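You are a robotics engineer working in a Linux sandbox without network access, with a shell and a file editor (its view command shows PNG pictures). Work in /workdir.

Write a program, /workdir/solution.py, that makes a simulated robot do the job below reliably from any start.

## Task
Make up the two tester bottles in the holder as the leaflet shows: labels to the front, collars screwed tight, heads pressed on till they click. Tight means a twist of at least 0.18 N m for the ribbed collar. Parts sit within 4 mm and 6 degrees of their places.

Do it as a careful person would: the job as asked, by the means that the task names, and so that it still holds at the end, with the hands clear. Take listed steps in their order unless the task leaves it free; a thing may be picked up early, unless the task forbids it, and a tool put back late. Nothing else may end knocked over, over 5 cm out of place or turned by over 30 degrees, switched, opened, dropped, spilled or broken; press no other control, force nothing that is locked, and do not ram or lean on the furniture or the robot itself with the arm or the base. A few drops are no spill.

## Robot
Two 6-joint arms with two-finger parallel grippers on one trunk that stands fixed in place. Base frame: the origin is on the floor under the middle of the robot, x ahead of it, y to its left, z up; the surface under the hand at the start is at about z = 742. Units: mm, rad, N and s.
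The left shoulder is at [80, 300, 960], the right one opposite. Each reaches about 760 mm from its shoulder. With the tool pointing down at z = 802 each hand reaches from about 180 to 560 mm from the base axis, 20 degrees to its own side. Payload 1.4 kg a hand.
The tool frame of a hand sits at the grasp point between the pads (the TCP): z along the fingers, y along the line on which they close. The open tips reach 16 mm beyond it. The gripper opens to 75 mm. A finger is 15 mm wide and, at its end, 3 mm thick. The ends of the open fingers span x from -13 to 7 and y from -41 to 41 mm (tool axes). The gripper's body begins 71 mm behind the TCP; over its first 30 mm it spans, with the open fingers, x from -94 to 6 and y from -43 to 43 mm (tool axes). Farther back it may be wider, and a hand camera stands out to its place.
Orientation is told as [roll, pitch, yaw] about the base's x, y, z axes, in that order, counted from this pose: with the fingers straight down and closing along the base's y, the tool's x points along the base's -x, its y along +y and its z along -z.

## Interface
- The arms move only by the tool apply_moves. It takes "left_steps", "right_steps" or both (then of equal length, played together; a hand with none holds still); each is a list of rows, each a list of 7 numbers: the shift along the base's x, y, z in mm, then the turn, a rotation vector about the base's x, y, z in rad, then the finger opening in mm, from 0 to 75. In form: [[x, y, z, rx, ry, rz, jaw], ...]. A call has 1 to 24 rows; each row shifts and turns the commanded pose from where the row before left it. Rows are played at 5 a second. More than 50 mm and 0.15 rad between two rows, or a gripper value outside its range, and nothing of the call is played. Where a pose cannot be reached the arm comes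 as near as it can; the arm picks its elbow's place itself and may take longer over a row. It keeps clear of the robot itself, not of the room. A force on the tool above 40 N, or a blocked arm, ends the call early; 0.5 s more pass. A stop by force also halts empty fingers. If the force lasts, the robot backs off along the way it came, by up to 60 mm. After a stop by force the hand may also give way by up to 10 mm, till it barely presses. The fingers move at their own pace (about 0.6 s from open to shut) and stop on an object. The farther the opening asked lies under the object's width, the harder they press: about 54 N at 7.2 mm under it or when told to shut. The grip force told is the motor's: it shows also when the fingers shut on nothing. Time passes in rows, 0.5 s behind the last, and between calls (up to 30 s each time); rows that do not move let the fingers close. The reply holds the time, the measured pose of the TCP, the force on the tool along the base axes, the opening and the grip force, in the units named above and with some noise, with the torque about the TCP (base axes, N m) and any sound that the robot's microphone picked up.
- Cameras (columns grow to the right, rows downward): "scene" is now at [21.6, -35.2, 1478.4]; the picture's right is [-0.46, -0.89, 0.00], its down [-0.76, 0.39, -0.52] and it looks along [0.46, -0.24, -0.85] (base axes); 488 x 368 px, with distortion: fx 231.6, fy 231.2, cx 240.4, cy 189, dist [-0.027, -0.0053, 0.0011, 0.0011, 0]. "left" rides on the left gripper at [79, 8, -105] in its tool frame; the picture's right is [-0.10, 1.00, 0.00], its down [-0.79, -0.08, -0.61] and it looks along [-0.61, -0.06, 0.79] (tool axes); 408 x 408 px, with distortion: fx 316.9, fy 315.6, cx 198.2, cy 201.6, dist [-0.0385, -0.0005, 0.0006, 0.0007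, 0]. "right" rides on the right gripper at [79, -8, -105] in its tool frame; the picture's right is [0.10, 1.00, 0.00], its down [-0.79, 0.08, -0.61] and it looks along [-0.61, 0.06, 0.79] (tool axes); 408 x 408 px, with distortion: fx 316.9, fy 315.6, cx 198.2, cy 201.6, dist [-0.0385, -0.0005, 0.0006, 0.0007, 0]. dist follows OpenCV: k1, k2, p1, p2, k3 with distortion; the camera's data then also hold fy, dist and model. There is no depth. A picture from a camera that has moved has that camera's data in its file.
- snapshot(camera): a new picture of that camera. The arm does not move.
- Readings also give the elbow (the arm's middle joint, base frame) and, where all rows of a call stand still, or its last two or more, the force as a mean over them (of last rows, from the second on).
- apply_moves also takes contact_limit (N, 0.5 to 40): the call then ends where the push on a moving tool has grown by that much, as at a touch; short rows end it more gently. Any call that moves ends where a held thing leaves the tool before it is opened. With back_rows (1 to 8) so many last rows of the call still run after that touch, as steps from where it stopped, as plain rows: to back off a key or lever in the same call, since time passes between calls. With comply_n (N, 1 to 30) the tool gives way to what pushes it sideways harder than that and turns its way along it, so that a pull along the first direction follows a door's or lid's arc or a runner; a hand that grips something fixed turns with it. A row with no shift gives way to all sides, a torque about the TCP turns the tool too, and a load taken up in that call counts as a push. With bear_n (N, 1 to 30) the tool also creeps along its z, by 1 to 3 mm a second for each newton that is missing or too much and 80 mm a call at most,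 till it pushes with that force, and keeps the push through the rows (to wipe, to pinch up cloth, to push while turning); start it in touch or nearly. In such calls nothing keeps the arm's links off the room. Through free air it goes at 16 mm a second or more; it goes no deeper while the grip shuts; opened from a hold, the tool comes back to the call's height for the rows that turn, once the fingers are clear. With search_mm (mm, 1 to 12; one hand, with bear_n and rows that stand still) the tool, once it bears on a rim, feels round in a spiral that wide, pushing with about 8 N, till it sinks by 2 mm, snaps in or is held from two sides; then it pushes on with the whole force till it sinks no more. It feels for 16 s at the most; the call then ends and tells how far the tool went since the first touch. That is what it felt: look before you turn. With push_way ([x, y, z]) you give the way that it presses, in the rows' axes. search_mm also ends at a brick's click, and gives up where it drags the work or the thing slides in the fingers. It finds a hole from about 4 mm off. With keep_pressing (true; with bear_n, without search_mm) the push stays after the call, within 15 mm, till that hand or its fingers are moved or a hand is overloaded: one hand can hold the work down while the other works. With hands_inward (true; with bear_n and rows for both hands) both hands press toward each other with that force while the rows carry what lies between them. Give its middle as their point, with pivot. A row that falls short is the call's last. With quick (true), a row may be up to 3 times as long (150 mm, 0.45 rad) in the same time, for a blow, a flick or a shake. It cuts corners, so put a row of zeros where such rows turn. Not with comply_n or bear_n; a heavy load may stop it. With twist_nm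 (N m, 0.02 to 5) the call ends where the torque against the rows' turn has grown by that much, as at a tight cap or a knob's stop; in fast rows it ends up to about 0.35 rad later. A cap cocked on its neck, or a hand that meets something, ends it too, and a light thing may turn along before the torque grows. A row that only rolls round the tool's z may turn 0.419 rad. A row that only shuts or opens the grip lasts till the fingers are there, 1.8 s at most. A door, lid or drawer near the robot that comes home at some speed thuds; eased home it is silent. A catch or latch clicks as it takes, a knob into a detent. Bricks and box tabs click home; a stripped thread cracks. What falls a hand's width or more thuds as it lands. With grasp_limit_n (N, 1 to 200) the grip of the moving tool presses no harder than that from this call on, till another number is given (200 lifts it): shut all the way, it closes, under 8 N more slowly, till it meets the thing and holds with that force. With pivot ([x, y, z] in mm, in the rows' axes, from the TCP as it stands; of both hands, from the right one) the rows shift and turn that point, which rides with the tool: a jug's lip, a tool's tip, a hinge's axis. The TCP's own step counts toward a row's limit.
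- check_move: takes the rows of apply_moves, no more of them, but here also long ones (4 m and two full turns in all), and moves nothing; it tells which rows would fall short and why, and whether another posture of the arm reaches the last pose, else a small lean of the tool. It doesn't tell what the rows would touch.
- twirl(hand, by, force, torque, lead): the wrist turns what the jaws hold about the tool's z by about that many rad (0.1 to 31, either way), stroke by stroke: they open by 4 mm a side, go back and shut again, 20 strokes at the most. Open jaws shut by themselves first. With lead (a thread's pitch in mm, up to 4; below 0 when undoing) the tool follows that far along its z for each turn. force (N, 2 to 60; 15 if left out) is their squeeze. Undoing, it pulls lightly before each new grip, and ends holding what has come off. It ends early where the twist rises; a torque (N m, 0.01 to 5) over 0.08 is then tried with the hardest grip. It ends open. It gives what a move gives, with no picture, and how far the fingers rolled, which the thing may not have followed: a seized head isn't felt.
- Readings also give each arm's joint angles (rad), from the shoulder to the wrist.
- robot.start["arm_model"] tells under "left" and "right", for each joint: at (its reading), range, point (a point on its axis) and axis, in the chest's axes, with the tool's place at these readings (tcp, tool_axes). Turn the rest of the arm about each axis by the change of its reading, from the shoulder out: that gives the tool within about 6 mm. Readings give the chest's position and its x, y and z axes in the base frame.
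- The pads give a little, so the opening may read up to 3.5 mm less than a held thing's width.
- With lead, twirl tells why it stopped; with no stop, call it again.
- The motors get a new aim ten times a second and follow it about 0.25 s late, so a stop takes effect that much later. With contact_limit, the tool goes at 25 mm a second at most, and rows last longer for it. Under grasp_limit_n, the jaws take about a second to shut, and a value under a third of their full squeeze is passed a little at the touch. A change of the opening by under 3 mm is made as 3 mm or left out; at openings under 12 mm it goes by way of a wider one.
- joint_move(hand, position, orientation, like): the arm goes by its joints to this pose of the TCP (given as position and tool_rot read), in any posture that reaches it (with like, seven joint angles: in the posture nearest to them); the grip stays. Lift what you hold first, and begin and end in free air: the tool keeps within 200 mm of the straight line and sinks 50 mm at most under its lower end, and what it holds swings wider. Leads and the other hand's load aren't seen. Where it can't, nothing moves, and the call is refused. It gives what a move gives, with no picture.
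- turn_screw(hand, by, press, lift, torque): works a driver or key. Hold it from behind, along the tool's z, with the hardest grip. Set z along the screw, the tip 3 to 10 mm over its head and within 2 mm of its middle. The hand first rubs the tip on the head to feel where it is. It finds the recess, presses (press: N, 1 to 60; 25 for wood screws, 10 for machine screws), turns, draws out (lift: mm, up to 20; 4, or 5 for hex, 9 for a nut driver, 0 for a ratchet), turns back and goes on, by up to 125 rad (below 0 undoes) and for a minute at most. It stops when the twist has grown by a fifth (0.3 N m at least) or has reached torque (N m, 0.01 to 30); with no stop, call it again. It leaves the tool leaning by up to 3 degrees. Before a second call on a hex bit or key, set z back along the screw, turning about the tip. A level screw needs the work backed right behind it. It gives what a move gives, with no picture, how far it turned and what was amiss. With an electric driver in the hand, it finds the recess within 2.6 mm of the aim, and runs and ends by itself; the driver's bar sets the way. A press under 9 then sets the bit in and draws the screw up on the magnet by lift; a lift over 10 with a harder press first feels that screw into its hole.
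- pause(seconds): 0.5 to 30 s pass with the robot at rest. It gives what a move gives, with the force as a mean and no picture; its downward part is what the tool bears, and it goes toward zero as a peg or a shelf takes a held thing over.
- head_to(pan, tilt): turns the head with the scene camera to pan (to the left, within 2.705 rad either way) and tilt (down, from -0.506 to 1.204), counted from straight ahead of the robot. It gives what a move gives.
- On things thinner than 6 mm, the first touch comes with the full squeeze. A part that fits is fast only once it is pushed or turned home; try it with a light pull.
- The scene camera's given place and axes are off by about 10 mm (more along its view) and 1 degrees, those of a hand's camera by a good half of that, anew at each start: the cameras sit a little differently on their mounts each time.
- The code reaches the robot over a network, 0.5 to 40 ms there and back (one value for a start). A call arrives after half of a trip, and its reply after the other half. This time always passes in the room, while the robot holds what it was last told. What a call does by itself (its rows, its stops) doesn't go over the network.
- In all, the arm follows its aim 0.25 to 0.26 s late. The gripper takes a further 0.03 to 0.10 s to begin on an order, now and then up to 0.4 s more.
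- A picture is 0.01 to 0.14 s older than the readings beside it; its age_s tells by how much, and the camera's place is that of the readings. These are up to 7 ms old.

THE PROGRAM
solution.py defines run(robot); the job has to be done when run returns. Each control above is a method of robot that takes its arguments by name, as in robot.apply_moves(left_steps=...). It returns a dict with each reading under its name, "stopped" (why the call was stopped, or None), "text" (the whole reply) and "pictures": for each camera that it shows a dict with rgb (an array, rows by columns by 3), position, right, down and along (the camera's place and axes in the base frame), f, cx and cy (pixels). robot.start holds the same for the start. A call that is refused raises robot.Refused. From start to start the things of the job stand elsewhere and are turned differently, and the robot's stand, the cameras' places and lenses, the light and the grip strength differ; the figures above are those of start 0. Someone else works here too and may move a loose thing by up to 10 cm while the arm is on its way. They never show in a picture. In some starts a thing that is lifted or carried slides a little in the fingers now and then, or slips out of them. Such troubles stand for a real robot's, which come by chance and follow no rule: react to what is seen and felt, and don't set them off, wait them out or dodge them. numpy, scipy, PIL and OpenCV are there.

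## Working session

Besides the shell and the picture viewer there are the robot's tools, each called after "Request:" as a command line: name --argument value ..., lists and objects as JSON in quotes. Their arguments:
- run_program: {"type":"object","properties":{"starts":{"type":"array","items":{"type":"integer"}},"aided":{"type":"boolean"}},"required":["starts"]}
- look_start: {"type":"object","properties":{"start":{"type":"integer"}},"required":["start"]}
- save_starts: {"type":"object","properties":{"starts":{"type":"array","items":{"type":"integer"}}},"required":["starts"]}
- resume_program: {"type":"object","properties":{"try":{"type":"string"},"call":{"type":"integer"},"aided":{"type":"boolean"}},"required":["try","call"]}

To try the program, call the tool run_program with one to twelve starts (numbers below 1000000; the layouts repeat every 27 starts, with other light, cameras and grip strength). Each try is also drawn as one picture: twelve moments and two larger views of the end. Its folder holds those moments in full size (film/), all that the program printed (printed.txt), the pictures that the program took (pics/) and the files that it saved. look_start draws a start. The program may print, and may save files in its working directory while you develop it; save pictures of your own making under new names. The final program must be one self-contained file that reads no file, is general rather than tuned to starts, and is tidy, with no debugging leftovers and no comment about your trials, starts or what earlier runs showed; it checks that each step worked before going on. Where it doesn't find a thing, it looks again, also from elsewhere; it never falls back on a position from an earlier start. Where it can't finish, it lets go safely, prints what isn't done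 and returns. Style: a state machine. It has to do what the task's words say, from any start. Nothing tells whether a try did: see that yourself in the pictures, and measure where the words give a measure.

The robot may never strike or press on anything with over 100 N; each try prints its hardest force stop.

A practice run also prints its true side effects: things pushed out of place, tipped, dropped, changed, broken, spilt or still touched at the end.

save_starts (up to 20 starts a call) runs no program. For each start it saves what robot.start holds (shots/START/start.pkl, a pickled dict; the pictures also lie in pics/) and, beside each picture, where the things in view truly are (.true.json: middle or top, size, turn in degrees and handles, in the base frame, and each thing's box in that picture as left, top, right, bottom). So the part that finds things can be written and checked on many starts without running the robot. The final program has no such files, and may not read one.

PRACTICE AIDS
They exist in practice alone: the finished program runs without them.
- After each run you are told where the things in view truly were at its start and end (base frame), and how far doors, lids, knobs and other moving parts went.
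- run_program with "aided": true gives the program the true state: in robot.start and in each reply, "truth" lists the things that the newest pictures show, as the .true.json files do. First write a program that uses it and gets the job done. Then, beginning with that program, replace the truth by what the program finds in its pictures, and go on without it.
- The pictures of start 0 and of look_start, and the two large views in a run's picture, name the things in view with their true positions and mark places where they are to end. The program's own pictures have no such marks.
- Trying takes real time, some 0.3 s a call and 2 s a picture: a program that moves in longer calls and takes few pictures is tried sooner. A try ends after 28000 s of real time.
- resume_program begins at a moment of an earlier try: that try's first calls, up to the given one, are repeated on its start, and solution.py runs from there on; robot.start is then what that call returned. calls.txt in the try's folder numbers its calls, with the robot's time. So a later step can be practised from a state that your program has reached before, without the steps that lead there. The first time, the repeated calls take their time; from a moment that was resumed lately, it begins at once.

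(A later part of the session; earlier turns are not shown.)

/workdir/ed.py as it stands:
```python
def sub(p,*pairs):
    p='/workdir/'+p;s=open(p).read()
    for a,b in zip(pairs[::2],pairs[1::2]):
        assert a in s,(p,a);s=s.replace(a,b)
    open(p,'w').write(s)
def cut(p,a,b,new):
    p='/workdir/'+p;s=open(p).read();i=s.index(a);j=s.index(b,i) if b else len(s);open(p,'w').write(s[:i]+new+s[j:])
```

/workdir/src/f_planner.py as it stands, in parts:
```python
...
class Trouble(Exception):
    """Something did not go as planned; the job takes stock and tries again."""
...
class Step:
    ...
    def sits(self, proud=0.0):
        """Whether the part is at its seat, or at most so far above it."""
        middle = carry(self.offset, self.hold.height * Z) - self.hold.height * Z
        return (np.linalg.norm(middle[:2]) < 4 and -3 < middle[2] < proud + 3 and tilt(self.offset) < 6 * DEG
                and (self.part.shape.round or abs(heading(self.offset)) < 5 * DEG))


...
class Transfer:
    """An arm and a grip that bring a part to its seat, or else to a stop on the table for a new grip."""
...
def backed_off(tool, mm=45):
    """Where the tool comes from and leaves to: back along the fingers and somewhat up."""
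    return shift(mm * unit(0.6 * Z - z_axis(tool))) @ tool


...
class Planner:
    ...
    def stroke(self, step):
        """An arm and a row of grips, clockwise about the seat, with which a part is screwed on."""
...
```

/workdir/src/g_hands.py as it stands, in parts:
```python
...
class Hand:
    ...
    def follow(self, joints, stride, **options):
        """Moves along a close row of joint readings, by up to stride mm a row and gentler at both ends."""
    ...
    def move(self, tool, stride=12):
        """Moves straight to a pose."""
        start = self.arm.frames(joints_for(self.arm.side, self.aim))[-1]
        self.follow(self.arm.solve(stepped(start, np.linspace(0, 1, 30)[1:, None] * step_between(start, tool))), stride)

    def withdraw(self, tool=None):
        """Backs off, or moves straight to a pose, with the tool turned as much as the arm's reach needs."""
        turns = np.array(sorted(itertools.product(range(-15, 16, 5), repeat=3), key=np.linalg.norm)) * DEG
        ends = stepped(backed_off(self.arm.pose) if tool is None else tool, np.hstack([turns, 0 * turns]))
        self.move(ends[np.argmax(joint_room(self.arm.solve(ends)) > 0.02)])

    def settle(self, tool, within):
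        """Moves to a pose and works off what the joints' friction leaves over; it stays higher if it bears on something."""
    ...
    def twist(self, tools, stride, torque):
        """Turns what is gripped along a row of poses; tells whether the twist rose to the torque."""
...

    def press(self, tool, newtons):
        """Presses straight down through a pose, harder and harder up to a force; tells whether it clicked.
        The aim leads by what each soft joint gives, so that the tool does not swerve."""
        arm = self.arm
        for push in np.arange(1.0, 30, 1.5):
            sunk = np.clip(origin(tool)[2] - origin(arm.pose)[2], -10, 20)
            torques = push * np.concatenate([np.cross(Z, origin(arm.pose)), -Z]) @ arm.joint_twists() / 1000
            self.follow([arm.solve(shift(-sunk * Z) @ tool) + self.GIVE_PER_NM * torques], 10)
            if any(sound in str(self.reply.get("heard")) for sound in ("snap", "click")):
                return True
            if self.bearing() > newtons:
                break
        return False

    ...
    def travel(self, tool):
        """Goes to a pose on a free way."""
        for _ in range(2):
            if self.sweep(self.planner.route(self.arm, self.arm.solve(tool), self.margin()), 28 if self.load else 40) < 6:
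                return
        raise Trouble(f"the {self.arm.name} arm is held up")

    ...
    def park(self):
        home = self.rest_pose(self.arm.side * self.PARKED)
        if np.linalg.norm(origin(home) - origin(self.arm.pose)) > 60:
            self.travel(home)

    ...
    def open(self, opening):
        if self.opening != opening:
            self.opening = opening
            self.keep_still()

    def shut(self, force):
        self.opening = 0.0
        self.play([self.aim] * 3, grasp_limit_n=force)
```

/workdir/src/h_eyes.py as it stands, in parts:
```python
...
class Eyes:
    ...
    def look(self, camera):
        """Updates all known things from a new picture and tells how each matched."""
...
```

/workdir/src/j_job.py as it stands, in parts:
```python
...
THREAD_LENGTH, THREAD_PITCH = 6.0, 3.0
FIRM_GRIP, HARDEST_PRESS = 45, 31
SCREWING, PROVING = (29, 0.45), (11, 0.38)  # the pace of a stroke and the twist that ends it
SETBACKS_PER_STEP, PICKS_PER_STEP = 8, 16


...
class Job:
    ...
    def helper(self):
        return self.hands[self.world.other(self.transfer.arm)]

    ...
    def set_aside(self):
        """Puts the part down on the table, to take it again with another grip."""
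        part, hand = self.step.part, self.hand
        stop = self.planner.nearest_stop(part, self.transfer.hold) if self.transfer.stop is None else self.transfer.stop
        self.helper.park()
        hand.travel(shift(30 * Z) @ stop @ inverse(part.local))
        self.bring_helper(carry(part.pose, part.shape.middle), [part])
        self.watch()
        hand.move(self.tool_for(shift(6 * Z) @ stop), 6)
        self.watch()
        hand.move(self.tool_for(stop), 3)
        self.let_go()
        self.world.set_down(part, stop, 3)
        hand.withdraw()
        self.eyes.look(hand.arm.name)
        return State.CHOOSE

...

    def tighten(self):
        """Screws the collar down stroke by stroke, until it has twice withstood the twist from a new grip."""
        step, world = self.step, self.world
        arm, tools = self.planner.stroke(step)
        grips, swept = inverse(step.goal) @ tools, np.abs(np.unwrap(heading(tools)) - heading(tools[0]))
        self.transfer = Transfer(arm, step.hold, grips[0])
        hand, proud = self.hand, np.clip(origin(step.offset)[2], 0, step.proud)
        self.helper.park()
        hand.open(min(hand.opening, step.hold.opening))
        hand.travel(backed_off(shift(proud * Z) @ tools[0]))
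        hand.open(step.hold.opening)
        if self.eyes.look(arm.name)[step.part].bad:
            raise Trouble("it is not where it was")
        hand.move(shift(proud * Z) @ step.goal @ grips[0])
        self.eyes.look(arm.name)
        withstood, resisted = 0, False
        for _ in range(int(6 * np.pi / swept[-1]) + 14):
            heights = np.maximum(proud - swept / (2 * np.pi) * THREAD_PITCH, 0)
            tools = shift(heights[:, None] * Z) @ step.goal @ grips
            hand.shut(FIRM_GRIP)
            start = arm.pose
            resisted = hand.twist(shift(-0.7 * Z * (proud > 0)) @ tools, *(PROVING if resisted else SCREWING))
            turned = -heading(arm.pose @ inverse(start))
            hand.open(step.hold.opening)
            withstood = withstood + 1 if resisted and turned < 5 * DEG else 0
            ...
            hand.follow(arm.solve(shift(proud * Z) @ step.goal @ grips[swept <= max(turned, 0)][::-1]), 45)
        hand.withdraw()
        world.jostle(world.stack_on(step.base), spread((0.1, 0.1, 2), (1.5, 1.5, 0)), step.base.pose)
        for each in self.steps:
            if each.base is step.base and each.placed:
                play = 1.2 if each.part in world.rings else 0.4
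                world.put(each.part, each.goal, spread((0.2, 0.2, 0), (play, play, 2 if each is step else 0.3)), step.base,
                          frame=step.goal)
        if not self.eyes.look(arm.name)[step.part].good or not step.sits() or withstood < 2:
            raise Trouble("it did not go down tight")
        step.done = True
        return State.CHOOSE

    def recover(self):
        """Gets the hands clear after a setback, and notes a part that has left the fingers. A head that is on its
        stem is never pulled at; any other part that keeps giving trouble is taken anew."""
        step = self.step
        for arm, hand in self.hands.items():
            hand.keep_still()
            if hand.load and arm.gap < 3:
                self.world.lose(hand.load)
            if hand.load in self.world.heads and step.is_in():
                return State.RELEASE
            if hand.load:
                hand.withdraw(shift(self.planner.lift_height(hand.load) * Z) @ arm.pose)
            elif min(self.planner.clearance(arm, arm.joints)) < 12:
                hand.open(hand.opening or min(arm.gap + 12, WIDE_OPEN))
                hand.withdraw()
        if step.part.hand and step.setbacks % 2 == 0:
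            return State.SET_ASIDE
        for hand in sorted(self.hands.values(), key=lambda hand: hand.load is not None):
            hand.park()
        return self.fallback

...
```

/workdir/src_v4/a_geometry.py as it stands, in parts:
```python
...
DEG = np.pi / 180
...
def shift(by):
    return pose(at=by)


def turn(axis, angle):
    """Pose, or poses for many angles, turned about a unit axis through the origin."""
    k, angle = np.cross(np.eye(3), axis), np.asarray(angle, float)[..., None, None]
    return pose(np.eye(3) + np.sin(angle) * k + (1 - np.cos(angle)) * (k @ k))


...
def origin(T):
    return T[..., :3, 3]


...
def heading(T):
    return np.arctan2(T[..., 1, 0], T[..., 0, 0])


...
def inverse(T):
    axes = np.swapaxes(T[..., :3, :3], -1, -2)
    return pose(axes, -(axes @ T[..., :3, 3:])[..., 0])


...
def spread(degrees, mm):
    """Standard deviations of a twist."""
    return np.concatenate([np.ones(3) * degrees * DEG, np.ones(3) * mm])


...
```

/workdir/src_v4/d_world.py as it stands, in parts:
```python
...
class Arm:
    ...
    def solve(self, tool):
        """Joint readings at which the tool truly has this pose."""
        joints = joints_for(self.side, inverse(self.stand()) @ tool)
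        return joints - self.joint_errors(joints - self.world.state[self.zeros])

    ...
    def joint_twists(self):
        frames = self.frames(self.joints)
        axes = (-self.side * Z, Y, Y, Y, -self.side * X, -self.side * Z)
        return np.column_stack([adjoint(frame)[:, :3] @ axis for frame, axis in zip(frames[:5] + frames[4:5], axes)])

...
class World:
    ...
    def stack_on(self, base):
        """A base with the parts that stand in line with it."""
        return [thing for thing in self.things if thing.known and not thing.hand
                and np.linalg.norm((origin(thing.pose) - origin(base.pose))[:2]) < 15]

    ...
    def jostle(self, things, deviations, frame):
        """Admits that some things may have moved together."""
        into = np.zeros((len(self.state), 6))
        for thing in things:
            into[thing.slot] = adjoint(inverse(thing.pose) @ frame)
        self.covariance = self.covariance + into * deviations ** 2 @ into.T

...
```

```bash
cd /workdir && cat ed.py && cat src/f_planner.py
```

```text
def sub(p,*pairs):
    p='/workdir/'+p;s=open(p).read()
    for a,b in zip(pairs[::2],pairs[1::2]):
        assert a in s,(p,a);s=s.replace(a,b)
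    open(p,'w').write(s)
def cut(p,a,b,new):
    p='/workdir/'+p;s=open(p).read();i=s.index(a);j=s.index(b,i) if b else len(s);open(p,'w').write(s[:i]+new+s[j:])
# ------------------------------------------------------------------------------------- planning

WIDE_OPEN = 75.0


class Trouble(Exception):
    """Something did not go as planned; the job takes stock and tries again."""


@dataclass
class Hold:
    """How a kind of part is gripped: at what height and width, how hard, and where on the pads.
    The spare hold serves to stand it up when it has toppled."""
    height: float
    width: float
    force: float
    pad: tuple
    azimuths: tuple = tuple(range(0, 360, 10))
    spare: "Hold" = None
    slack: float = 16.0

    @property
    def opening(self):
        return self.width + self.slack

    def grips(self, leans):
        """Tool poses in the part's frame, by lean and azimuth."""
        axes = leaning(np.array(self.azimuths) * DEG, np.array(leans)[:, None] * DEG)
        return shift(self.height * Z) @ axes @ shift(-np.array(self.pad))


@dataclass
class Step:
    """One part of the leaflet: its seat in the frame of its base, the heights above the seat at which it
    has to pass something narrow, and the height at which it rests until it is screwed or pressed home."""
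    part: Thing
    hold: Hold
    base: Thing
    seat: np.ndarray
    gates: tuple
    proud: float = 0.0
    placed: bool = False
    done: bool = False
    setbacks: int = 0
    picks: int = 0

    def __str__(self):
        return f"{self.part.name} for the {self.base.name}"

    @property
    def entry(self):
        return self.gates[0]

    @property
    def goal(self):
        return self.base.pose @ self.seat

    @property
    def offset(self):
        return inverse(self.goal) @ self.part.pose

    @property
    def toppled(self):
        return tilt(self.part.pose) > 40 * DEG

    def grips(self):
        """The hold for the part as it lies, and its leans and grips."""
        hold = self.hold.spare if self.toppled and self.hold.spare else self.hold
        leans = np.arange(-165, 181, 15) if self.toppled else np.arange(0, 61, 10)
        return hold, leans, hold.grips(leans)

    def is_in(self):
        """Whether the part has passed its first gate."""
        return np.linalg.norm(origin(self.offset)[:2]) < 10 and origin(self.offset)[2] < self.entry

    def sits(self, proud=0.0):
        """Whether the part is at its seat, or at most so far above it."""
        middle = carry(self.offset, self.hold.height * Z) - self.hold.height * Z
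        return (np.linalg.norm(middle[:2]) < 4 and -3 < middle[2] < proud + 3 and tilt(self.offset) < 6 * DEG
                and (self.part.shape.round or abs(heading(self.offset)) < 5 * DEG))


@dataclass
class Transfer:
    """An arm and a grip that bring a part to its seat, or else to a stop on the table for a new grip."""
    arm: Arm
    hold: Hold
    grip: np.ndarray
    stop: np.ndarray = None


def backed_off(tool, mm=45):
    """Where the tool comes from and leaves to: back along the fingers and somewhat up."""
    return shift(mm * unit(0.6 * Z - z_axis(tool))) @ tool


def finger_balls(opening):
    return np.vstack([shape.balls + [0, side * opening / 2, 0, 0] for side, shape in FINGERS.items()])


class Planner:
    JOINT_WEIGHTS = np.array([450, 400, 350, 220, 170, 100])
    HOVER = 12.0

    def __init__(self, world):
        self.world = world

    def obstacles(self, without=()):
        """The bodies to stay well clear of, and the floors that fingertips may come close to."""
        world = self.world
        flat = [(TABLE, world.table), (BOTTLE_BOARD, world.bottle_board), (RACK_BOARD, world.pump_board), (PEGS, world.pump_board)]
        walls = world.scenery([*without, *(thing for _, thing in flat)])
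        return (walls + [(RACK, world.pump_board.pose)] * world.pump_board.known,
                [(shape, thing.pose) for shape, thing in flat if thing.known])

    @staticmethod
    def gap_to(bodies, centres, radii, limit):
        result = np.full(centres.shape[:-2], float(limit))
        for shape, T in bodies:
            result = np.minimum(result, (shape.distance(carry(inverse(T), centres), radii + limit) - radii).min(-1))
        return result

    def clearance(self, arm, joints, opening=None, touching=(), alone=False, limit=60):
        """The arm's room at many joint readings: to walls, and to floors and the bodies it is to touch."""
        held = [thing for thing in self.world.things if thing.hand is arm]
        opening = arm.gap if opening is None else opening
        hand = np.vstack([finger_balls(opening)] + [shape.balls + [0, 0, 0, 4] for shape in (PALM, HAND_CAMERA)]
                         + [np.column_stack([carry(thing.local, thing.shape.balls[:, :3]), thing.shape.balls[:, 3]])
                            for thing in held if thing not in touching])
        frames = arm.frames(joints)
        centres = np.concatenate([carry(frames[-1], hand[:, :3])]
                                 + [carry(frame, link.balls[:, :3]) for link, frame in zip(LINKS, frames[1:])], -2)
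        radii = np.concatenate([hand[:, 3]] + [link.balls[:, 3] for link in LINKS])
        walls, floors = self.obstacles([*held, *touching])
        walls += [] if alone else self.world.other(arm).bulk()
        floors += [(thing.shape, thing.pose) for thing in touching if thing not in held]
        upper_arm = len(hand) + np.arange(len(LINKS[0].balls))
        trunk = self.gap_to([(TRUNK, arm.stand())], np.delete(centres, upper_arm, -2), np.delete(radii, upper_arm), 1)
        return np.where(trunk > 0, self.gap_to(walls, centres, radii, limit), trunk), self.gap_to(floors, centres, radii, limit)

    @staticmethod
    def strain(arm, tools):
        """How awkward tool poses are for an arm; infinite out of reach."""
        joints = arm.solve(tools)
        room = joint_room(joints)
        cost = 0.15 / np.maximum(room, 0.01) + 0.3 * (joints[..., 4] - np.pi / 2) ** 2 + 0.15 * joints[..., 5] ** 2
        return np.where(room > 0.07, cost, np.inf)

    def handling_cost(self, arm, tools, rise, hold, touching):
        """Cost of gripping or letting go at tool poses, with the ways in and out; infinite where it can't be."""
        cost = self.strain(arm, tools)
        tools = tools[np.isfinite(cost)]
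        ways = np.stack([backed_off(tools, 20), backed_off(tools),
                         *(shift(height * Z) @ tools for height in np.linspace(0, rise, 3 + int(rise / 60)))])
        walls, floors = np.min(self.clearance(arm, arm.solve(ways), hold.opening, touching, True, 20), 1)
        shut = finger_balls(hold.width)
        floors = np.minimum(floors, self.gap_to(self.obstacles()[1], carry(tools, shut[:, :3]), shut[:, 3], 20))
        cramped = np.where((walls > 1.5) & (floors > 0), 8 / np.maximum(walls, 1) + 3 / np.clip(floors, 0.3, 3) - 1, np.inf)
        cost[np.isfinite(cost)] = self.strain(arm, ways).max(0) + cramped
        return cost

    def lift_height(self, part):
        """How far a part has to rise before it can move aside freely."""
        walls, heights = self.obstacles([part])[0], np.arange(15.0, 200, 5)
        steps = np.array([10, 20])[:, None, None] * compass(8) + heights[:, None, None, None] * Z
        room = self.gap_to(walls, carry(shift(steps) @ part.pose, part.shape.balls[:, :3]), part.shape.balls[:, 3], 10)
        return heights[(room > 4).all(1).any(1).argmax()] + 10

    def transfer(self, step, slack):
        """The next grip on a part: the first of the cheapest chain of grips that ends at its seat or, with
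        a spare hold, upright on the table; None if there is none. After setbacks, chance has a say."""
        part, arms = step.part, list(self.world.arms.values())
        hold, leans, grips = step.grips()
        hold, spare = replace(hold, slack=slack), hold is not step.hold

        def costs(at, rise, touching=()):
            return np.array([self.handling_cost(arm, at @ grips, rise, hold, [part, *touching]) for arm in arms])

        picks = costs(part.pose, self.lift_height(part)) + (((leans - 30) / 40) ** 2).clip(0, 1)[:, None]
        picks += self.world.random.uniform(0, step.setbacks, picks.shape)
        seats = costs(step.goal, step.entry + self.HOVER, self.world.stack_on(step.base))
        if part.shape.round:
            seats[:] = seats.min(2, keepdims=True)
        if spare:
            seats[:] = np.inf
        stops, onward = [None], seats[None]
        if (picks + seats).min() > 7:
            stops = self.stops(part, step.toppled)
            lying = (tilt(stops) > 40 * DEG)[:, None, None, None]
            at_stops = np.reshape([costs(stop, 30) for stop in stops], (-1, *seats.shape))
            after = np.where(lying | (not spare), np.inf, 0)
            for _ in range(3):
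                onward = np.minimum(seats, (at_stops + after).min(0, initial=np.inf))
                after = np.minimum(after, 2 + 4 * lying + (at_stops + onward).min((1, 2, 3), keepdims=True))
            stops, onward = [None, *stops], np.concatenate([seats[None], at_stops + after])
        if not np.isfinite((picks + onward).min()):
            return None
        stop, arm, lean, azimuth = np.unravel_index((picks + onward).argmin(), onward.shape)
        return Transfer(arms[arm], hold, grips[lean, azimuth], stops[stop])

    @staticmethod
    def rake_strokes(part, azimuth, length):
        """For many attitudes of the shut fingers, the poses in which they come in over a part, dip behind its far
        edge and draw it toward an azimuth."""
        way, corners = carry(turn(Z, azimuth), X), carry(part.pose, part.shape.corners)
        slants, rolls, leans = (grid.ravel() * DEG for grid in np.meshgrid((25, 40, 50, 57), (-90, 90), range(-10, 51, 10)))
        faces, tips = turn(Z, azimuth) @ turn(Y, slants), finger_balls(0)
        tools = shift(corners.mean(0)) @ faces @ leaning(rolls, leans) @ shift((3, 0, -8))
        lowest = (carry(tools, tips[:, :3])[..., 2] - tips[:, 3]).min(1)
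        tools = shift(np.outer(corners[:, 2].max() - 7 - lowest, Z)) @ tools
        behind = (7 - np.einsum("nci,ni->nc", corners - origin(tools)[:, None], faces[:, :3, 0]).min(1)) / np.cos(slants)
        over, out = 12 * Z, (length + 5) * way
        path = np.array([out + 30 * way + 4 * over, out + over, over, 0 * Z, out])
        return shift(path[:, None] - np.outer(behind, way)) @ tools

    def rake(self, step):
        """An arm, its poses and the part's shift for drawing a part to where it can be gripped."""
        part, arms, options = step.part, self.world.arms.values(), []
        hold, _, grips = step.grips()
        walls, floors = self.obstacles([part])
        for azimuth, length in itertools.product(np.arange(0, 360, 15) * DEG, (25, 40, 55, 70)):
            run = carry(turn(Z, azimuth), np.outer(np.linspace(0, length, 10), X))
            swept = carry(shift(run) @ part.pose, part.shape.balls[:, :3]), part.shape.balls[:, 3]
            if any((gaps < max(gaps[0], -3) - 1).any() for gaps in (self.gap_to(walls, *swept, 9), self.gap_to(floors, *swept, 0))):
                continue
            grip = min(self.handling_cost(arm, shift(run[-1]) @ part.pose @ grips, 25, hold, [part]).min() for arm in arms)
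            for arm in arms if np.isfinite(grip) else ():
                strokes = self.rake_strokes(part, azimuth, length)
                ways = np.linspace(strokes[:-1], strokes[1:], 4, axis=1)
                room, under = np.min(self.clearance(arm, arm.solve(ways), 0, [part], True, 20), 2)
                cost = self.strain(arm, strokes).max(0) + 30 / np.maximum(room.min(0), 1) + grip + length / 100
                cost[(room.min(0) < 3) | (under[:-1].min(0) < 0)] = np.inf
                options.append((cost.min(), arm, strokes[:, cost.argmin()], run[-1]))
        cost, *best = min(options, key=lambda option: option[0], default=[np.inf])
        if not np.isfinite(cost):
            raise Trouble("it can't be got at")
        return best

    def stroke(self, step):
        """An arm and a row of grips, clockwise about the seat, with which a part is screwed on."""
        tools, options = shift(origin(step.goal)) @ step.hold.grips(range(10, 61, 10))[:, ::-1], []
        for arm in self.world.arms.values():
            cost = self.handling_cost(arm, tools, step.proud, step.hold, self.world.stack_on(step.base))
            for count in range(4, 13):
                windows = (np.arange(cost.shape[1])[:, None] + np.arange(count)) % cost.shape[1]
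                total = cost[:, windows].max(-1) + 30 / count
                lean, first = np.unravel_index(total.argmin(), total.shape)
                options.append((total.min(), arm, tools[lean, windows[first]]))
        cost, arm, tools = min(options, key=lambda option: option[0])
        if not np.isfinite(cost):
            raise Trouble(f"no room to turn the {step.part.name}")
        return arm, tools

    def free_spots(self, part):
        """Places on the table, in front of the work, with room all around."""
        top = origin(self.world.table.pose)[2]
        spots = np.array([(x, y, top) for x in range(240, 460, 20) for y in range(-360, 361, 20)], float)
        walls, floors = self.obstacles([part])
        need = max(60, 15 + np.ptp(carry(part.shape.attitudes[0], part.shape.corners)[:, :2], axis=0).max() / 2)
        return spots[self.gap_to(walls + floors[1:], spots[:, None] + 4 * Z, np.zeros(1), need) >= need]

    def stops(self, part, lying_too):
        """Poses on the table in which a part can be put down to take a new grip."""
        spots = self.free_spots(part)
        spots = [spots[np.linalg.norm(spots[:, :2] - wish, axis=1).argmin()]
                 for wish in ((340, 0), (380, 160), (380, -160), (380, 340), (380, -340)) if len(spots)]
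        usual, *others = part.shape.attitudes
        places = [(spot, usual) for spot in spots]
        places += [(spot, other) for spot in spots[:1] for other in others if lying_too and abs(other[2, 2]) < 0.1]
        return np.reshape([shift(spot) @ turn(Z, np.arange(0, 360, 30) * DEG) @ attitude for spot, attitude in places], (-1, 4, 4))

    def nearest_stop(self, part, hold):
        """The pose on the table that a held part is most easily put down in."""
        stops = self.stops(part, True)
        cost = self.handling_cost(part.hand, stops @ inverse(part.local), 30, hold, [part]) + 10 * tilt(stops)
        if not np.isfinite(cost).any():
            raise Trouble(f"no room to put the {part.name} down")
        return stops[cost.argmin()]

    def route(self, arm, goal, margin):
        """Joint waypoints to a goal that keep a margin from everything, but for the first and last stretch."""
        ends = np.array([arm.joints, goal])
        at_ends = np.minimum(*self.clearance(arm, ends, limit=margin))

        def distance(a, b):
            return np.linalg.norm((a - b) * self.JOINT_WEIGHTS, axis=-1)

        def free(joints):
            need = np.minimum(margin, (at_ends - 2 + 0.1 * distance(joints[:, None], ends)).min(1))
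            return np.minimum(*self.clearance(arm, joints, limit=margin)) >= need

        def passable(a, b):
            return free(np.linspace(a, b, int(distance(a, b) / 12) + 2)).all()

        if passable(*ends):
            return ends
        random, tools = self.world.random, arm.frames(ends)[-1]
        inward = unit((origin(arm.foot) - origin(tools)) * [1, 1, 0])
        vias = [shift(up * Z + back * inward) @ tools for up in (0, 60, 130, 220) for back in (0, 70, 150) if up or back]
        between = arm.frames(np.linspace(*ends, 60))[-1]
        vias.append(stepped(between, random.normal((0, -0.1, 0, -70, 0, 90), (0.1, 0.2, 0.2, 70, 70, 70), (60, 6))))
        vias = arm.solve(np.vstack(vias))
        vias = vias[joint_room(vias) > 0.05]
        nodes = np.vstack([ends, vias[free(vias)]])
        lengths, checked = distance(nodes[:, None], nodes) + 40, set()
        for _ in range(400):
            before = dijkstra(lengths, indices=1, return_predecessors=True)[1]
            if before[0] < 0:
                break
            chain = [0]
            while chain[-1] != 1:
                chain.append(before[chain[-1]])
            for a, b in zip(chain, chain[1:]):
                if (a, b) not in checked and not passable(nodes[a], nodes[b]):
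                    lengths[a, b] = lengths[b, a] = 0
                    break
                checked.add((a, b))
            else:
                return nodes[chain]
        raise Trouble(f"no free way for the {arm.name} arm")

    def viewpoint(self, arm, points, azimuth, distance, margin, dip=35 * DEG, behind=()):
        """A tool pose whose camera sees the points, looking as nearly as may be from the wished side and distance."""
        ranges, dips, azimuths = (grid.ravel() for grid in np.meshgrid(
            distance * np.array([0.85, 1, 1.2, 1.5, 1.9]), np.arange(5, 66, 12) * DEG, azimuth + np.arange(-120, 121, 15) * DEG))
        cameras = leaning(azimuths, 52 * DEG - dips) @ arm.camera_mount
        eyes = points.mean(0) - ranges[:, None] * z_axis(cameras)
        tools = pose(cameras[:, :3, :3], eyes) @ inverse(arm.camera_mount)
        cost = (self.strain(arm, tools) + 2.5 * np.abs(np.log(ranges / distance))
                + 1.5 * (azimuths - azimuth) ** 2 + 2 * (dips - dip) ** 2)
        able = np.flatnonzero(np.isfinite(cost))
        able = able[np.minimum(*self.clearance(arm, arm.solve(tools[able]), WIDE_OPEN, limit=margin)) >= margin]
        able = able[np.argsort(cost[able])][:40]
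        if not len(able):
            return None
        bodies = self.world.scenery(behind) + self.world.other(arm).bulk()
        hidden = [np.mean(cast(bodies, eye, unit(points - eye))[0] < np.linalg.norm(points - eye, axis=1) - 3) for eye in eyes[able]]
        return tools[able[np.argmin(cost[able] + 6 * np.array(hidden))]]
```

```bash
cd /workdir && python3 - <<'E'
from ed import *
cut('src/g_hands.py','    def press(self, tool, newtons):','            if any(sound','''    def exert(self, tools, wrenches):
        """Aims past poses by what each soft joint gives under a load, so that the tool brings it to bear without swerving."""
        self.follow(self.arm.solve(tools) + self.GIVE_PER_NM * (wrenches @ self.arm.joint_twists()) / 1000, 10)

    def wring(self, axis, grip, angle, torque):
        """Turns a grip clockwise about an upright axis against a rising twist, and eases off where it has got to."""
        shares = np.linspace(0.25, 1, 4)
        self.exert(axis @ turn(Z, -angle * shares) @ grip, np.outer(shares, (0, 0, -1000 * torque, 0, 0, 0)))
        self.settle(axis @ turn(Z, heading(self.arm.pose @ inverse(axis @ grip))) @ grip, 0.4)

    def press(self, tool, newtons):
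        """Presses straight down through a pose, harder and harder up to a force; tells whether it clicked."""
        for push in np.arange(1.0, 30, 1.5):
            place = origin(self.arm.pose)
            sunk = np.clip(origin(tool)[2] - place[2], -10, 20)
            self.exert(shift(-sunk * Z) @ tool, push * np.array([[*np.cross(Z, place), *-Z]]))
''')
cut('src/j_job.py','    def tighten(self):','        hand.withdraw()\n        world.jostle(world.stack_on(step.base), spread((0.1, 0.1, 2)','''    def tighten(self):
        """Takes the collar with a grip that has room to turn, and screws it tight."""
        step, world = self.step, self.world
        arm, tools = self.planner.stroke(step)
        grips = inverse(step.goal) @ tools
        self.transfer = Transfer(arm, step.hold, grips[0])
        hand, proud = self.hand, np.clip(origin(step.offset)[2], 0, step.proud)
        self.helper.park()
        hand.open(min(hand.opening, step.hold.opening))
        hand.travel(backed_off(shift(proud * Z) @ tools[0]))
        hand.open(step.hold.opening)
        if self.eyes.look(arm.name)[step.part].bad:
            raise Trouble("it is not where it was")
        hand.move(shift(proud * Z) @ step.goal @ grips[0])
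        self.eyes.look(arm.name)
        tight = self.screw(grips, proud)
''')
sub('src/j_job.py','or not step.sits() or withstood < 2:','or not step.sits() or not tight:',
'''    def recover(self):''','''    def screw(self, grips, proud):
        """Turns the collar stroke by stroke until it has twice withstood the twist from a new grip, and then gives
        it a last firm turn; tells whether it came to that."""
        step, hand, arm = self.step, self.hand, self.hand.arm
        swept = np.abs(np.unwrap(heading(grips)) - heading(grips[0]))
        withstood, resisted = 0, False
        for _ in range(int(6 * np.pi / swept[-1]) + 14):
            heights = np.maximum(proud - swept / (2 * np.pi) * THREAD_PITCH, 0)
            hand.shut(FIRM_GRIP)
            start = arm.pose
            resisted = hand.twist(shift(np.outer(heights - 0.7 * (proud > 0), Z)) @ step.goal @ grips, *(PROVING if resisted else SCREWING))
            turned = -heading(arm.pose @ inverse(start))
            withstood = withstood + 1 if resisted and turned < 5 * DEG else 0
            if withstood == 2:
                hand.wring(step.goal, grips[0], *LAST_TURN)
            hand.open(step.hold.opening)
            if withstood == 2:
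                return True
            proud = 0.0 if resisted else heights[-1]
            hand.follow(arm.solve(shift(proud * Z) @ step.goal @ grips[swept <= max(turned, 0)][::-1]), 45)
        return False

    def recover(self):''',
'''# the pace of a stroke and the twist that ends it
''','''# the pace of a stroke and the twist that ends it
LAST_TURN = 22 * DEG, 0.6  # its angle and the twist that it meets
''')
E
grep -n "def heading" -A5 src/a_geometry.py; ./mk.sh; sed -n '80,140p' dev/z_dev.py | cut -c1-260
```

```text
68:def heading(T):
69-    return np.arctan2(T[..., 1, 0], T[..., 0, 0])
70-
71-
72-def tilt(T):
73-    return angle_between(z_axis(T), Z)
    if seek and _L['f'] and sys._getframe(2).f_code.co_name not in ('try_out', 'heading_holds'): log(f"  p{_L['pics']} {pic.camera[0]} " + ' '.join(f"{_short(k)}{v.due}:{v.share * 100:.0f}" for k, v in m.items() if v.due) + _rel(_L['job']))
_wrap(World, 'observe', _after_obs)
_wrap(Finder, 'find', lambda s, r, t, *a, **k: _L['f'] and log(f"  find {_short(t)} {r} {origin(t.pose)} h{heading(t.pose) / DEG:.0f} t{tilt(t.pose) / DEG:.0f}", (lambda x: x and (x['centre'], x.get('yaw'), x.get('tilt')))(_true(t)) or ''))
_adv = Job.advance
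class _Stop(BaseException): pass
def _advance(job):
    i = next((i for i, s in enumerate(job.steps) if s is job.step), -1)
    log(f"== {job.state.name} step{i} {job.step.part.name if job.step else ''} call{_L['calls']} cpu{time.process_time():.0f}")
    _dump(job, f"st/c{_L['calls']}_{job.state.name}.job")
    if STOP and STOP(job, i): raise _Stop
    _adv(job)
Job.advance = _advance
Trouble.__init__ = lambda s, *a: (Exception.__init__(s, *a), _L['f'] and 'torque grew' not in a[0] and log('!! Trouble', a[0][:110]), None)[2]
def run(robot):
    os.makedirs('st', exist_ok=True); _L['f'] = open('log.txt', 'w'); robot = _Robot(robot)
    if RESUME:
        job = _load(RESUME, robot); _L['calls'] = int(os.path.basename(RESUME)[1:].split('_')[0])
    else: job = Job(robot)
    _L['job'] = job
    try:
        if EXPERIMENT: EXPERIMENT(job)
        else: job.run()
    except _Stop: pass
    except Exception: log(traceback.format_exc()); print(traceback.format_exc()[-400:])
    log(f"end calls{_L['calls']} pics{_L['pics']} cpu{time.process_time():.0f}")
STOP = RESUME = EXPERIMENT = None
_wrap(Hand, 'play', lambda h, r, *a, **k: _L['f'] and h.lag() > 2 and log('      lag', origin(h.aim) - origin(h.arm.read_pose), (joints_for(h.arm.side, h.aim) - h.arm.joints) * 1000))
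```

```bash
cd /workdir && grep -h -E '^!!' runs/0*/log.txt | sed 's/[0-9]\+/N/g' | sort | uniq -c | sort -rn | head -30; grep -n -i -E 'left the|slipped|thud' runs/0*/log.txt | cut -c1-260 | head -20
```

```text
    242 !! Trouble the left arm stopped in row N (left hand): the torque grew by the amount asked; the commanded pose is now the measured one
     54 !! Trouble the right arm stopped in row N (right hand): the torque grew by the amount asked; the commanded pose is now the measured one
     26 !! Trouble no grip brings the head to its place
     18 !! Trouble the left arm fell short
     18 !! Trouble not found: pump board
     17 !! Trouble it is not where it was
     16 !! Trouble no grip brings it to its place
     10 !! Trouble the right arm is at the end of its reach
     10 !! Trouble the right arm fell short
      9 !! Trouble not found: bottle board
      5 !! Trouble it catches on the way to its seat
      4 !! Trouble the right arm is held up
      3 !! Trouble the right arm stopped in row N (right hand): the arm was blocked; the commanded pose is now the measured one
      3 !! Trouble its nozzle points another way than it seemed
      2 !! Trouble it did not go down tight
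      1 !! Trouble the right arm stopped in row N (right hand): the held thing left the tool; the commanded pose is now the measured one
      1 !! Trouble the right arm stopped in row N (right hand): the held thing left the tool; the commanded pose is now the measu
      1 !! Trouble the right arm stopped in row N (right hand): the force on the tool passed its limit at N N (the readings are from after the stop); the commanded pose is now the measured one
      1 !! Trouble the left arm stopped in row N (left hand): the force on the tool passed its limit at N N (the readings are fr
      1 !! Trouble the fingers missed it
      1 !! Trouble no room to put the head down
      1 !! Trouble no grip brings the collar to its place
      1 !! Trouble no free way for the right arm
      1 !! Trouble no free way for the left arm
      1 !! Trouble it has turned in the fingers
      1 !! Trouble it does not sit right
      1 !! Trouble it did not click
      1 !! Trouble it can't be made out in the fingers
      1 !! Trouble blocked
runs/008_start3/log.txt:354:   c314 t323 r n2 d[0. 0. 0.] r[0. 0. 0.] j27  -> [ 459.6  -41.4 1124.9] F[-1.8 -0.4 -2.4] M[-0.02, -0.01, 0.02] g27.0/0.0  {'heard': 'thud'}
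runs/011_start3/log.txt:165:   c381 t509 r n4 d[0.2 0.7 0. ] r[ -0.2  -0.  -15. ] j0  -> [461.9 -30.3 931.2] F[ 1.3 -0.3 -0.2] M[0.0, 0.1, 0.04] g2.5/56.0 stopped in row 4 (right hand): the held thing left the tool; the commanded pose is now the measured one 
runs/011_start3/log.txt:166:!! Trouble the right arm stopped in row 4 (right hand): the held thing left the tool; the commanded pose is now the measured one
runs/011_start3/log.txt:184:<run_path>.Trouble: the right arm stopped in row 4 (right hand): the held thing left the tool; the commanded pose is now the measured one
runs/025_start5/log.txt:318:   c251 t315 r n22 d[ 49.7 217.7 190.1] r[ 0.1 -1.  65.5] j0  -> [ 393.2 -326.1  938.9] F[ 2.5 -0.1  0.5] M[-0.02, 0.03, -0.06] g19.7/0.1 stopped in row 8 (right hand): the held thing left the tool; the comma {'heard': 'thud'}
runs/025_start5/log.txt:319:!! Trouble the right arm stopped in row 8 (right hand): the held thing left the tool; the commanded pose is now the measu
```

```bash
cd /workdir && sed -n '310,335p' runs/025_start5/log.txt | cut -c1-200; grep -n -B14 -A3 'turned in the fingers' runs/033_start15/log.txt | cut -c1-250
```

```text
  p114 r ho135:80 pubo337:78 co0130:89 co1106:88 he079:82 he139:86 T[11.5  5.6 -6.5] T[ 9.1  6.2 -6.5]
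   c245 t307 r n4 d[  9.6  -7.1 -24.5] r[-0.1  0.   0.2] j48  -> [ 374.7 -341.2  785.9] F[-2.8  1.1  1.6] M[-0.01, 0.03, -0.09] g48.0/0.1  
  p115 r ho120:86 pubo260:76 co0139:88 co191:91 he080:84 he123:84 T[11.4  5.5 -6.5] T[ 8.9  6.1 -6.5]
   c247 t309 r n4 d[  5.8  -6.5 -16.3] r[-0.  -0.  -0.2] j48  -> [ 380.6 -347.1  769.3] F[-2.1  0.6  1.2] M[0.0, 0.03, -0.02] g48.0/0.0  
  p116 r ho58:70 pubo213:81 co0149:90 co159:87 he068:83 he121:68 T[11.3  5.5 -6.7] T[ 8.9  6.1 -6.6]
   c249 t311 r n3 d[0. 0. 0.] r[0. 0. 0.] j0 {'grasp_limit_n': 20} -> [ 381.3 -347.4  769.5] F[ 1.5  1.2 -0.4] M[0.01, -0.01, -0.01] g31.4/16.7  
   c250 t313 r n4 d[ 0.7 -0.2 25.2] r[0.  0.  0.1] j0  -> [ 382.2 -347.2  793.8] F[ 0.3  0.1 -2.2] M[-0.02, -0.06, 0.01] g31.4/16.8  
== CARRY step6 collar call250 cpu48
   c251 t315 r n22 d[ 49.7 217.7 190.1] r[ 0.1 -1.  65.5] j0  -> [ 393.2 -326.1  938.9] F[ 2.5 -0.1  0.5] M[-0.02, 0.03, -0.06] g19.7/0.1 stopped in row 8 (right hand): the held thing left the tool; t
!! Trouble the right arm stopped in row 8 (right hand): the held thing left the tool; the commanded pose is now the measu
== RECOVER step6 collar call251 cpu48
   c252 t316 r n4 d[ 0.1  0.1 25. ] r[0. 0. 0.] j0  -> [ 393.1 -326.2  963.8] F[-0.3  0.  -1.6] M[0.02, -0.08, 0.01] g0.5/0.0  
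== CHOOSE step6 collar call252 cpu48
  p117 s ho229:66 bobo116:89 pubo149:80 grbo65:74 pibo58:84 grri22:76 piri22:64 pu030:96 pu129:85 co05:23 co16:100 he022:96 he120:93 inhand[-0.3  0.   7. ] a[-36.9  -0. ] T[ 18.7  26.2 188. ] T[ 8.9  
== CARRY step6 collar call253 cpu49
   c254 t320 r n14 d[ 37.7 197.   20.4] r[ 0.3 -2.9 54.9] j0  -> [ 430.6 -129.8  983.8] F[-4.4 -2.  -2.6] M[0.03, -0.05, -0.06] g0.5/0.0  
   c255 t324 l n18 d[ 156.  -490.3  -76.1] r[  -6.3  -32.1 -111.1] j75  -> [390.5  -1.6 969.3] F[ 0.8 -0.2  0.5] M[-0.01, 0.05, 0.03] g74.6/0.1  
  p118 l ho234:82 pubo181:72 grbo199:91 pibo152:86 grri58:83 piri31:90 pu084:68 pu153:71 co069:33 co146:85 he033:80 he129:92 seat[-0.6 -0.5 64.6] ax[ 0.2 -0. ] btilt0.2 inhand[-0.3  0.   7. ] a[-36.9 
  p119 r bobo59:100 grbo69:81 grri91:93 pu0142:95 co093:40 seat[-0.  -0.6 64.3] ax[ 0.3 -0.1] btilt0.1 inhand[-0.3  0.   7. ] a[-36.9  -0. ] T[ 55.3 227.3 207.1] T[ 8.9  4.6 -6.2]
  p119 r co096:36 seat[-0.  -0.6 64.3] ax[ 0.3 -0.1] btilt0.1 inhand[-0.3  0.   7. ] a[-36.9  -0. ] T[ 55.3 227.3 207.1] T[ 8.9  4.6 -6.2]
  p120 l ho235:83 pubo181:73 grbo196:91 pibo152:86 grri58:80 piri31:89 pu085:67 pu153:73 co076:37 co146:84 he033:81 he129:93 seat[-0.1 -0.6 64.4] ax[ 0.3 -0.1] btilt0.2 inhand[-0.3  0.   7. ] a[-36.9 
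  p120 l co074:30 seat[-0.1 -0.6 64.4] ax[ 0.3 -0.1] btilt0.2 inhand[-0.3  0.   7. ] a[-36.9  -0. ] T[ 55.4 226.5 207. ] T[ 8.9  3.9 -6.3]
!! Trouble it can't be made out in the fingers
== RECOVER step6 collar call258 cpu51
== CHOOSE step6 collar call258 cpu51
  p121 s ho209:66 bobo63:84 pubo92:78 grbo65:73 pibo14:100 grri22:70 piri8:66 pu030:78 co127:80 he022:93 he111:85
103-   c73 t110 l n4 d[  7.1   8.8 -13.5] r[ 0.1 -0.   0.2] j39  -> [598.  168.  904.4] F[ 5.8 -3.4  0.8] M[-0.04, 0.02, -0.05] g39.3/0.1  
104-  p34 l pibo310:78 T[ 5.6  5.  -2.4] T[ 6.   2.2 -2.4]
105-   c75 t113 l n3 d[0. 0. 0.] r[0. 0. 0.] j0 {'grasp_limit_n': 25} -> [598.4 168.  903.2] F[ 2.6 -1.7  1.2] M[-0.09, 0.07, -0.06] g22.1/21.2  
106-   c76 t114 l n4 d[ 0.9  0.1 24.7] r[-0.1 -0.   0. ] j0  -> [598.7 167.2 926.5] F[-1.4  0.5 -2.2] M[0.0, -0.05, -0.01] g22.1/21.0  
107-== CHOOSE step1 pink bottle call76 cpu26
108-  p35 s ho242:69 bobo90:86 pubo220:75 grbo75:74 pibo19:99 grri32:63 piri32:54 pu038:79 pu137:77 co028:80 co123:88 he025:97 he117:95 inhand[-0.1 -0.1  4. ] a[-49.6  -0.1] T[ 5.6  5.1 -2.5]/1 T[ 6.   2.3 -2.6]
109-== CARRY step1 pink bottle call77 cpu27
110-   c78 t120 l n24 d[-160.8 -214.7  211.7] r[ -22.8    6.6 -106. ] j0  -> [ 439.4  -47.1 1136.2] F[-1.6  1.  -3.3] M[0.0, -0.04, 0.06] g22.1/20.7  
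111-   c79 t123 l n14 d[  60.4 -126.1 -176.1] r[ -4.8  -7.1 -16.3] j0  -> [ 497.3 -171.6  963. ] F[-7.9  7.2 -0.9] M[0.03, 0.02, -0.04] g22.1/20.6  
112-   c80 t127 r n14 d[ 136.1  340.1 -225.5] r[-12.7 -24.7  47.7] j75  -> [ 359.3 -172.2  819.5] F[0.2 1.1 4.2] M[-0.05, 0.03, -0.05] g75.0/0.1  
113-  p36 r ho604:73 bobo21:89 pubo96:76 grbo50:100 pibo222:67 pu039:98 co090:91 seat[-2.5  3.3 52.7] ax[ 0.1 -1. ] yaw-1.7 btilt0.1 inhand[-1.3  0.   3.5] a[-49.9  -0.6] T[ 5.5  2.4 -2.1]/1 T[ 6.9  2.5 -1.7]
114-  p37 l pubo9:100 pibo217:71 he028:81 he147:90 seat[-4.1  3.2 52. ] ax[ 1.  -1.2] yaw178.9 btilt0.1 inhand[-0.7 -0.4  5.4] a[-50.1   0.5] T[ 5.6  1.9 -2.7]/1 T[ 7.   2.5 -1.6]
115-  p37 l pibo199:86 seat[-0.9  1.5 51.7] ax[ 0.2 -1.9] yaw-178.6 btilt0.1 inhand[-2.3 -0.5  8.8] a[-50.3  -0.5] T[ 7.5 -1.  -3. ]/1 T[ 7.   2.5 -1.6]
116-  p38 r ho604:73 bobo21:89 pubo95:74 grbo49:100 pibo106:97 pu039:98 co090:88 seat[-1.6  4.1 52.6] ax[ 0.1 -1.2] yaw-177.2 btilt0.1 inhand[-0.8 -0.2  5.8] a[-50.   -0.4] T[ 7.   2.7 -1.8]/1 T[ 6.9  2.5 -1.3]
117:!! Trouble it has turned in the fingers
118-== RECOVER step1 pink bottle call83 cpu28
119-   c84 t129 l n2 d[0. 0. 0.] r[0. 0. 0.] j0  -> [ 497.2 -171.5  962.9] F[-2.7  2.7 -1.3] M[0.02, 0.04, -0.01] g22.1/21.0  
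120-   c85 t130 l n4 d[-0.3  1.  24.7] r[ 0.2  0.2 -0. ] j0  -> [ 497.9 -171.7  988.5] F[-5.1  4.2 -1.4] M[-0.01, -0.07, -0.08] g22.1/21.3  
```

```bash
cd /workdir && sed -n '121,150p' runs/033_start15/log.txt | cut -c1-230; grep -n 'find pibo' runs/033_start15/log.txt; cat dev/core.py | head -50
```

```text
   c86 t131 r n2 d[0. 0. 0.] r[0. 0. 0.] j75  -> [ 359.2 -172.   819.6] F[0.4 0.2 1. ] M[0.0, 0.01, 0.03] g75.0/0.1  
   c87 t135 r n14 d[-136.6 -341.4  224.7] r[ 10.9  26.6 -46.8] j75  -> [ 221.  -514.2 1044.6] F[ 1.1  0.2 -0.3] M[-0.04, 0.01, -0.07] g75.0/0.0  
   c88 t140 l n24 d[-26.  521.1  88.7] r[12.2 24.1 70.8] j0  -> [ 472.5  349.8 1076.7] F[6.6 1.  2.5] M[0.0, 0.04, 0.01] g22.1/20.6  
   c89 t143 l n12 d[-237.2  154.5  -34.6] r[-1.2 19.9 51. ] j0  -> [ 235.6  504.  1042.5] F[2.2 2.4 1.6] M[-0.06, 0.0, -0.08] g22.1/20.7  
== CHOOSE step1 pink bottle call89 cpu29
  p39 s ho242:66 bobo105:88 pubo220:75 grbo75:75 pibo26:66 grri32:52 piri32:60 pu038:80 pu137:77 co028:80 co123:89 he025:97 he117:95 inhand[-0.9 -0.2  5.8] a[-50.   -0.4] T[ 2.4  4.7 -4.1]/45
== CARRY step1 pink bottle call90 cpu29
== SET_ASIDE step1 pink bottle call90 cpu29
   c91 t150 l n24 d[ 185.8 -554.6  -96.6] r[  2.7 -35.2 -80.3] j0  -> [419.7 -50.1 946.3] F[-3.3  3.  -1.4] M[0.01, -0.01, -0.04] g22.1/21.0  
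   c92 t151 l n5 d[ -51.2 -109.5  -15. ] r[ -4.1  -5.6 -12.6] j0  -> [ 366.7 -158.7  928.6] F[-1.9  2.6  0.8] M[0.02, 0.04, -0.03] g22.1/21.0  
      lag [ 2.9 -1.4  2.1] [-4.2  4.  -9.  -3.1 -4.7 -5.1]
   c93 t156 r n18 d[ 110.5  265.9 -177.2] r[  6.1 -34.7 105.3] j75  -> [ 332.9 -248.6  866.3] F[-0.7 -0.7  2. ] M[-0.08, 0.07, -0.05] g75.0/0.0  
  p40 r ho499:58 bobo2:100 grbo197:91 pibo186:83 grri18:73 co018:68 inhand[-0.1 -0.1  4.5] a[-49.9  -0.4] T[ 6.7  3.2 -3.1] T[ 6.3  2.8 -2.8]
  p41 l ho54:90 pubo207:65 pibo210:82 pu124:77 co144:83 he054:86 he145:87 inhand[-0.4 -0.1  5. ] a[-50.   -0.2] T[ 6.6  3.2 -3.8] T[ 6.3  2.8 -2.9]
  p42 r ho499:57 bobo2:100 grbo196:89 pibo187:84 grri16:70 co018:63 inhand[-0.4 -0.1  4.8] a[-49.8  -0.2] T[ 6.7  3.1 -3.6] T[ 6.1  2.9 -3. ]
   c97 t158 l n5 d[  4.9  -4.9 -22.5] r[ 0.2 -0.2 -0.8] j0  -> [ 373.  -164.9  907.4] F[-2.3  2.9  0.4] M[-0.01, -0.02, 0.02] g22.1/21.3  
      lag [-1.4  1.3 -1.3] [ 0.8 -3.6  9.8 -4.4 -1.2 -2. ]
  p43 l ho132:90 pubo230:66 pibo214:82 pu18:46 co142:89 he055:75 he147:81 inhand[-0.4 -0.1  5. ] a[-50.   -0.2] T[ 6.6  2.6 -4.1] T[ 6.1  2.9 -2.8]
  p44 r ho458:61 grbo133:92 pibo204:78 grri38:77 co017:57 inhand[-0.3 -0.1  4.7] a[-49.8  -0.2] T[ 6.6  2.5 -4. ] T[ 5.9  3.  -2.7]
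  p44 r pibo209:82 inhand[-0.3 -0.4  4.8] a[-49.9  -0.7] T[ 6.7  2.8 -4. ] T[ 5.9  3.  -2.7]
   c100 t160 l n4 d[ 0.1  1.1 -6.2] r[ 0.  -0.1 -0.1] j0  -> [ 373.7 -163.5  900.3] F[-4.5  5.1 -0.3] M[-0.04, -0.06, 0.08] g22.1/21.2  
   c101 t162 l n2 d[0. 0. 0.] r[0. 0. 0.] j39  -> [ 373.7 -164.6  901.4] F[ 0.8 -0.4  0.1] M[0.03, 0.03, 0.01] g39.1/0.1  
      lag [-1.1  1.5 -1.1] [-0.2 -3.   3.5  7.  -1.4  0.8]
   c102 t163 l n5 d[-18.9  18.5  36. ] r[-0.3 -0.3  0. ] j39  -> [ 356.5 -146.8  936.4] F[ 1.1 -2.2 -0.6] M[-0.04, -0.03, -0.04] g39.1/0.0  
      lag [-2.9  2.2 -0.1] [  4.2 -10.3  13.2   0.3   6.6   5.2]
  p45 l ho39:83 pubo306:74 pibo176:82 pu056:80 pu191:75 co143:88 he052:82 he144:89 T[ 2.5  6.1 -1.9] T[ 6.8  2.  -2.8]
== CHOOSE step1 pink bottle call103 cpu32
  p46 s bobo69:81 pubo146:73 grbo26:84 pibo7:49 grri6:21 piri28:62 pu046:81 pu139:79 co025:77 T[ 2.5  6.1 -2.1] T[ 6.8  2.  -2.9]
== PICK step1 pink bottle call104 cpu32
   c105 t169 l n22 d[-121.4  647.9  107.9] r[-0.4 38.  94.9] j39  -> [ 234.2  502.3 1043.5] F[-1.  -1.3 -2.3] M[0.04, -0.04, -0.01] g39.1/0.0  
16:  find pibo True [607.6 181.3 742.2] h117 t0 ([598.0, 170.0, 834.0], -151.0, 0)
19:  find pibo True [595.1 177.8 749.8] h116 t0 ([598.0, 170.0, 834.0], -151.0, 0)
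import glob,os
os.environ.setdefault('OMP_NUM_THREADS','1');os.environ.setdefault('OPENBLAS_NUM_THREADS','1')
for _f in sorted(glob.glob('/workdir/src/[a-y]_*.py'))+['/workdir/dev/z_dev.py']: exec(compile(open(_f).read(),_f,'exec'))
np.set_printoptions(suppress=True,linewidth=200,precision=2)
L=_L;load=_load;short=_short;rel=_rel;true=_true
def rundir(r): return sorted(glob.glob(f'/workdir/runs/{r}*' if '_' not in r else f'/workdir/runs/{r.split("_")[0]}_start{r.split("_")[1]}'))[0]
def replay(r,n):
    d=rundir(r);job=_load(f'{d}/st/p{int(n):03d}.job',None);_L['job']=job
    cam,data,_L['truth']=pickle.load(open(f'{d}/st/p{int(n):03d}.pkl','rb'));data['rgb']=cv2.imdecode(data['rgb'],1)
    pic=Picture(cam,data);pic.rgb=data['rgb'];arm=job.world.arms.get(cam)
    for t,c in zip(job.world.bottles,COLOURS): t.shape=bottle_shape(c)
    for t,c in zip(job.world.rings,COLOURS): t.shape=ring_shape(c)
    if arm: arm.move_to(pic.read_pose@inverse(arm.read_mount))
    job.eyes.picture=pic
    return job,pic
def draw(w,pic,k=1.5,label=''):
    im=cv2.resize(pic.rgb,None,fx=k,fy=k,interpolation=cv2.INTER_CUBIC)
    ts=[t for t in w.things[1:] if t.known]
    if ts:
        o=w.outline(pic,ts)[0]
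        for p in ((o.pixel+.5)*k-.5).round().astype(int): im[p[1],p[0]]=(255,255,0) if im[p[1],p[0]].mean()<150 else (255,0,0)
    if pic.camera!='scene': im=np.ascontiguousarray(im[::-1,::-1])
    cv2.putText(im,label,(3,14),0,.5,(0,255,255),1);return im
def sheet(ims,cols):
    H=max(i.shape[0] for i in ims);W=max(i.shape[1] for i in ims)
    ims=[np.pad(i,((0,H-i.shape[0]),(0,W-i.shape[1]),(0,0))) for i in ims];cols=min(cols,len(ims));ims+=[ims[0]*0]*(-len(ims)%cols)
    cv2.imwrite('/tmp/m.png',np.vstack([np.hstack(ims[i:i+cols]) for i in range(0,len(ims),cols)])[...,::-1])
```

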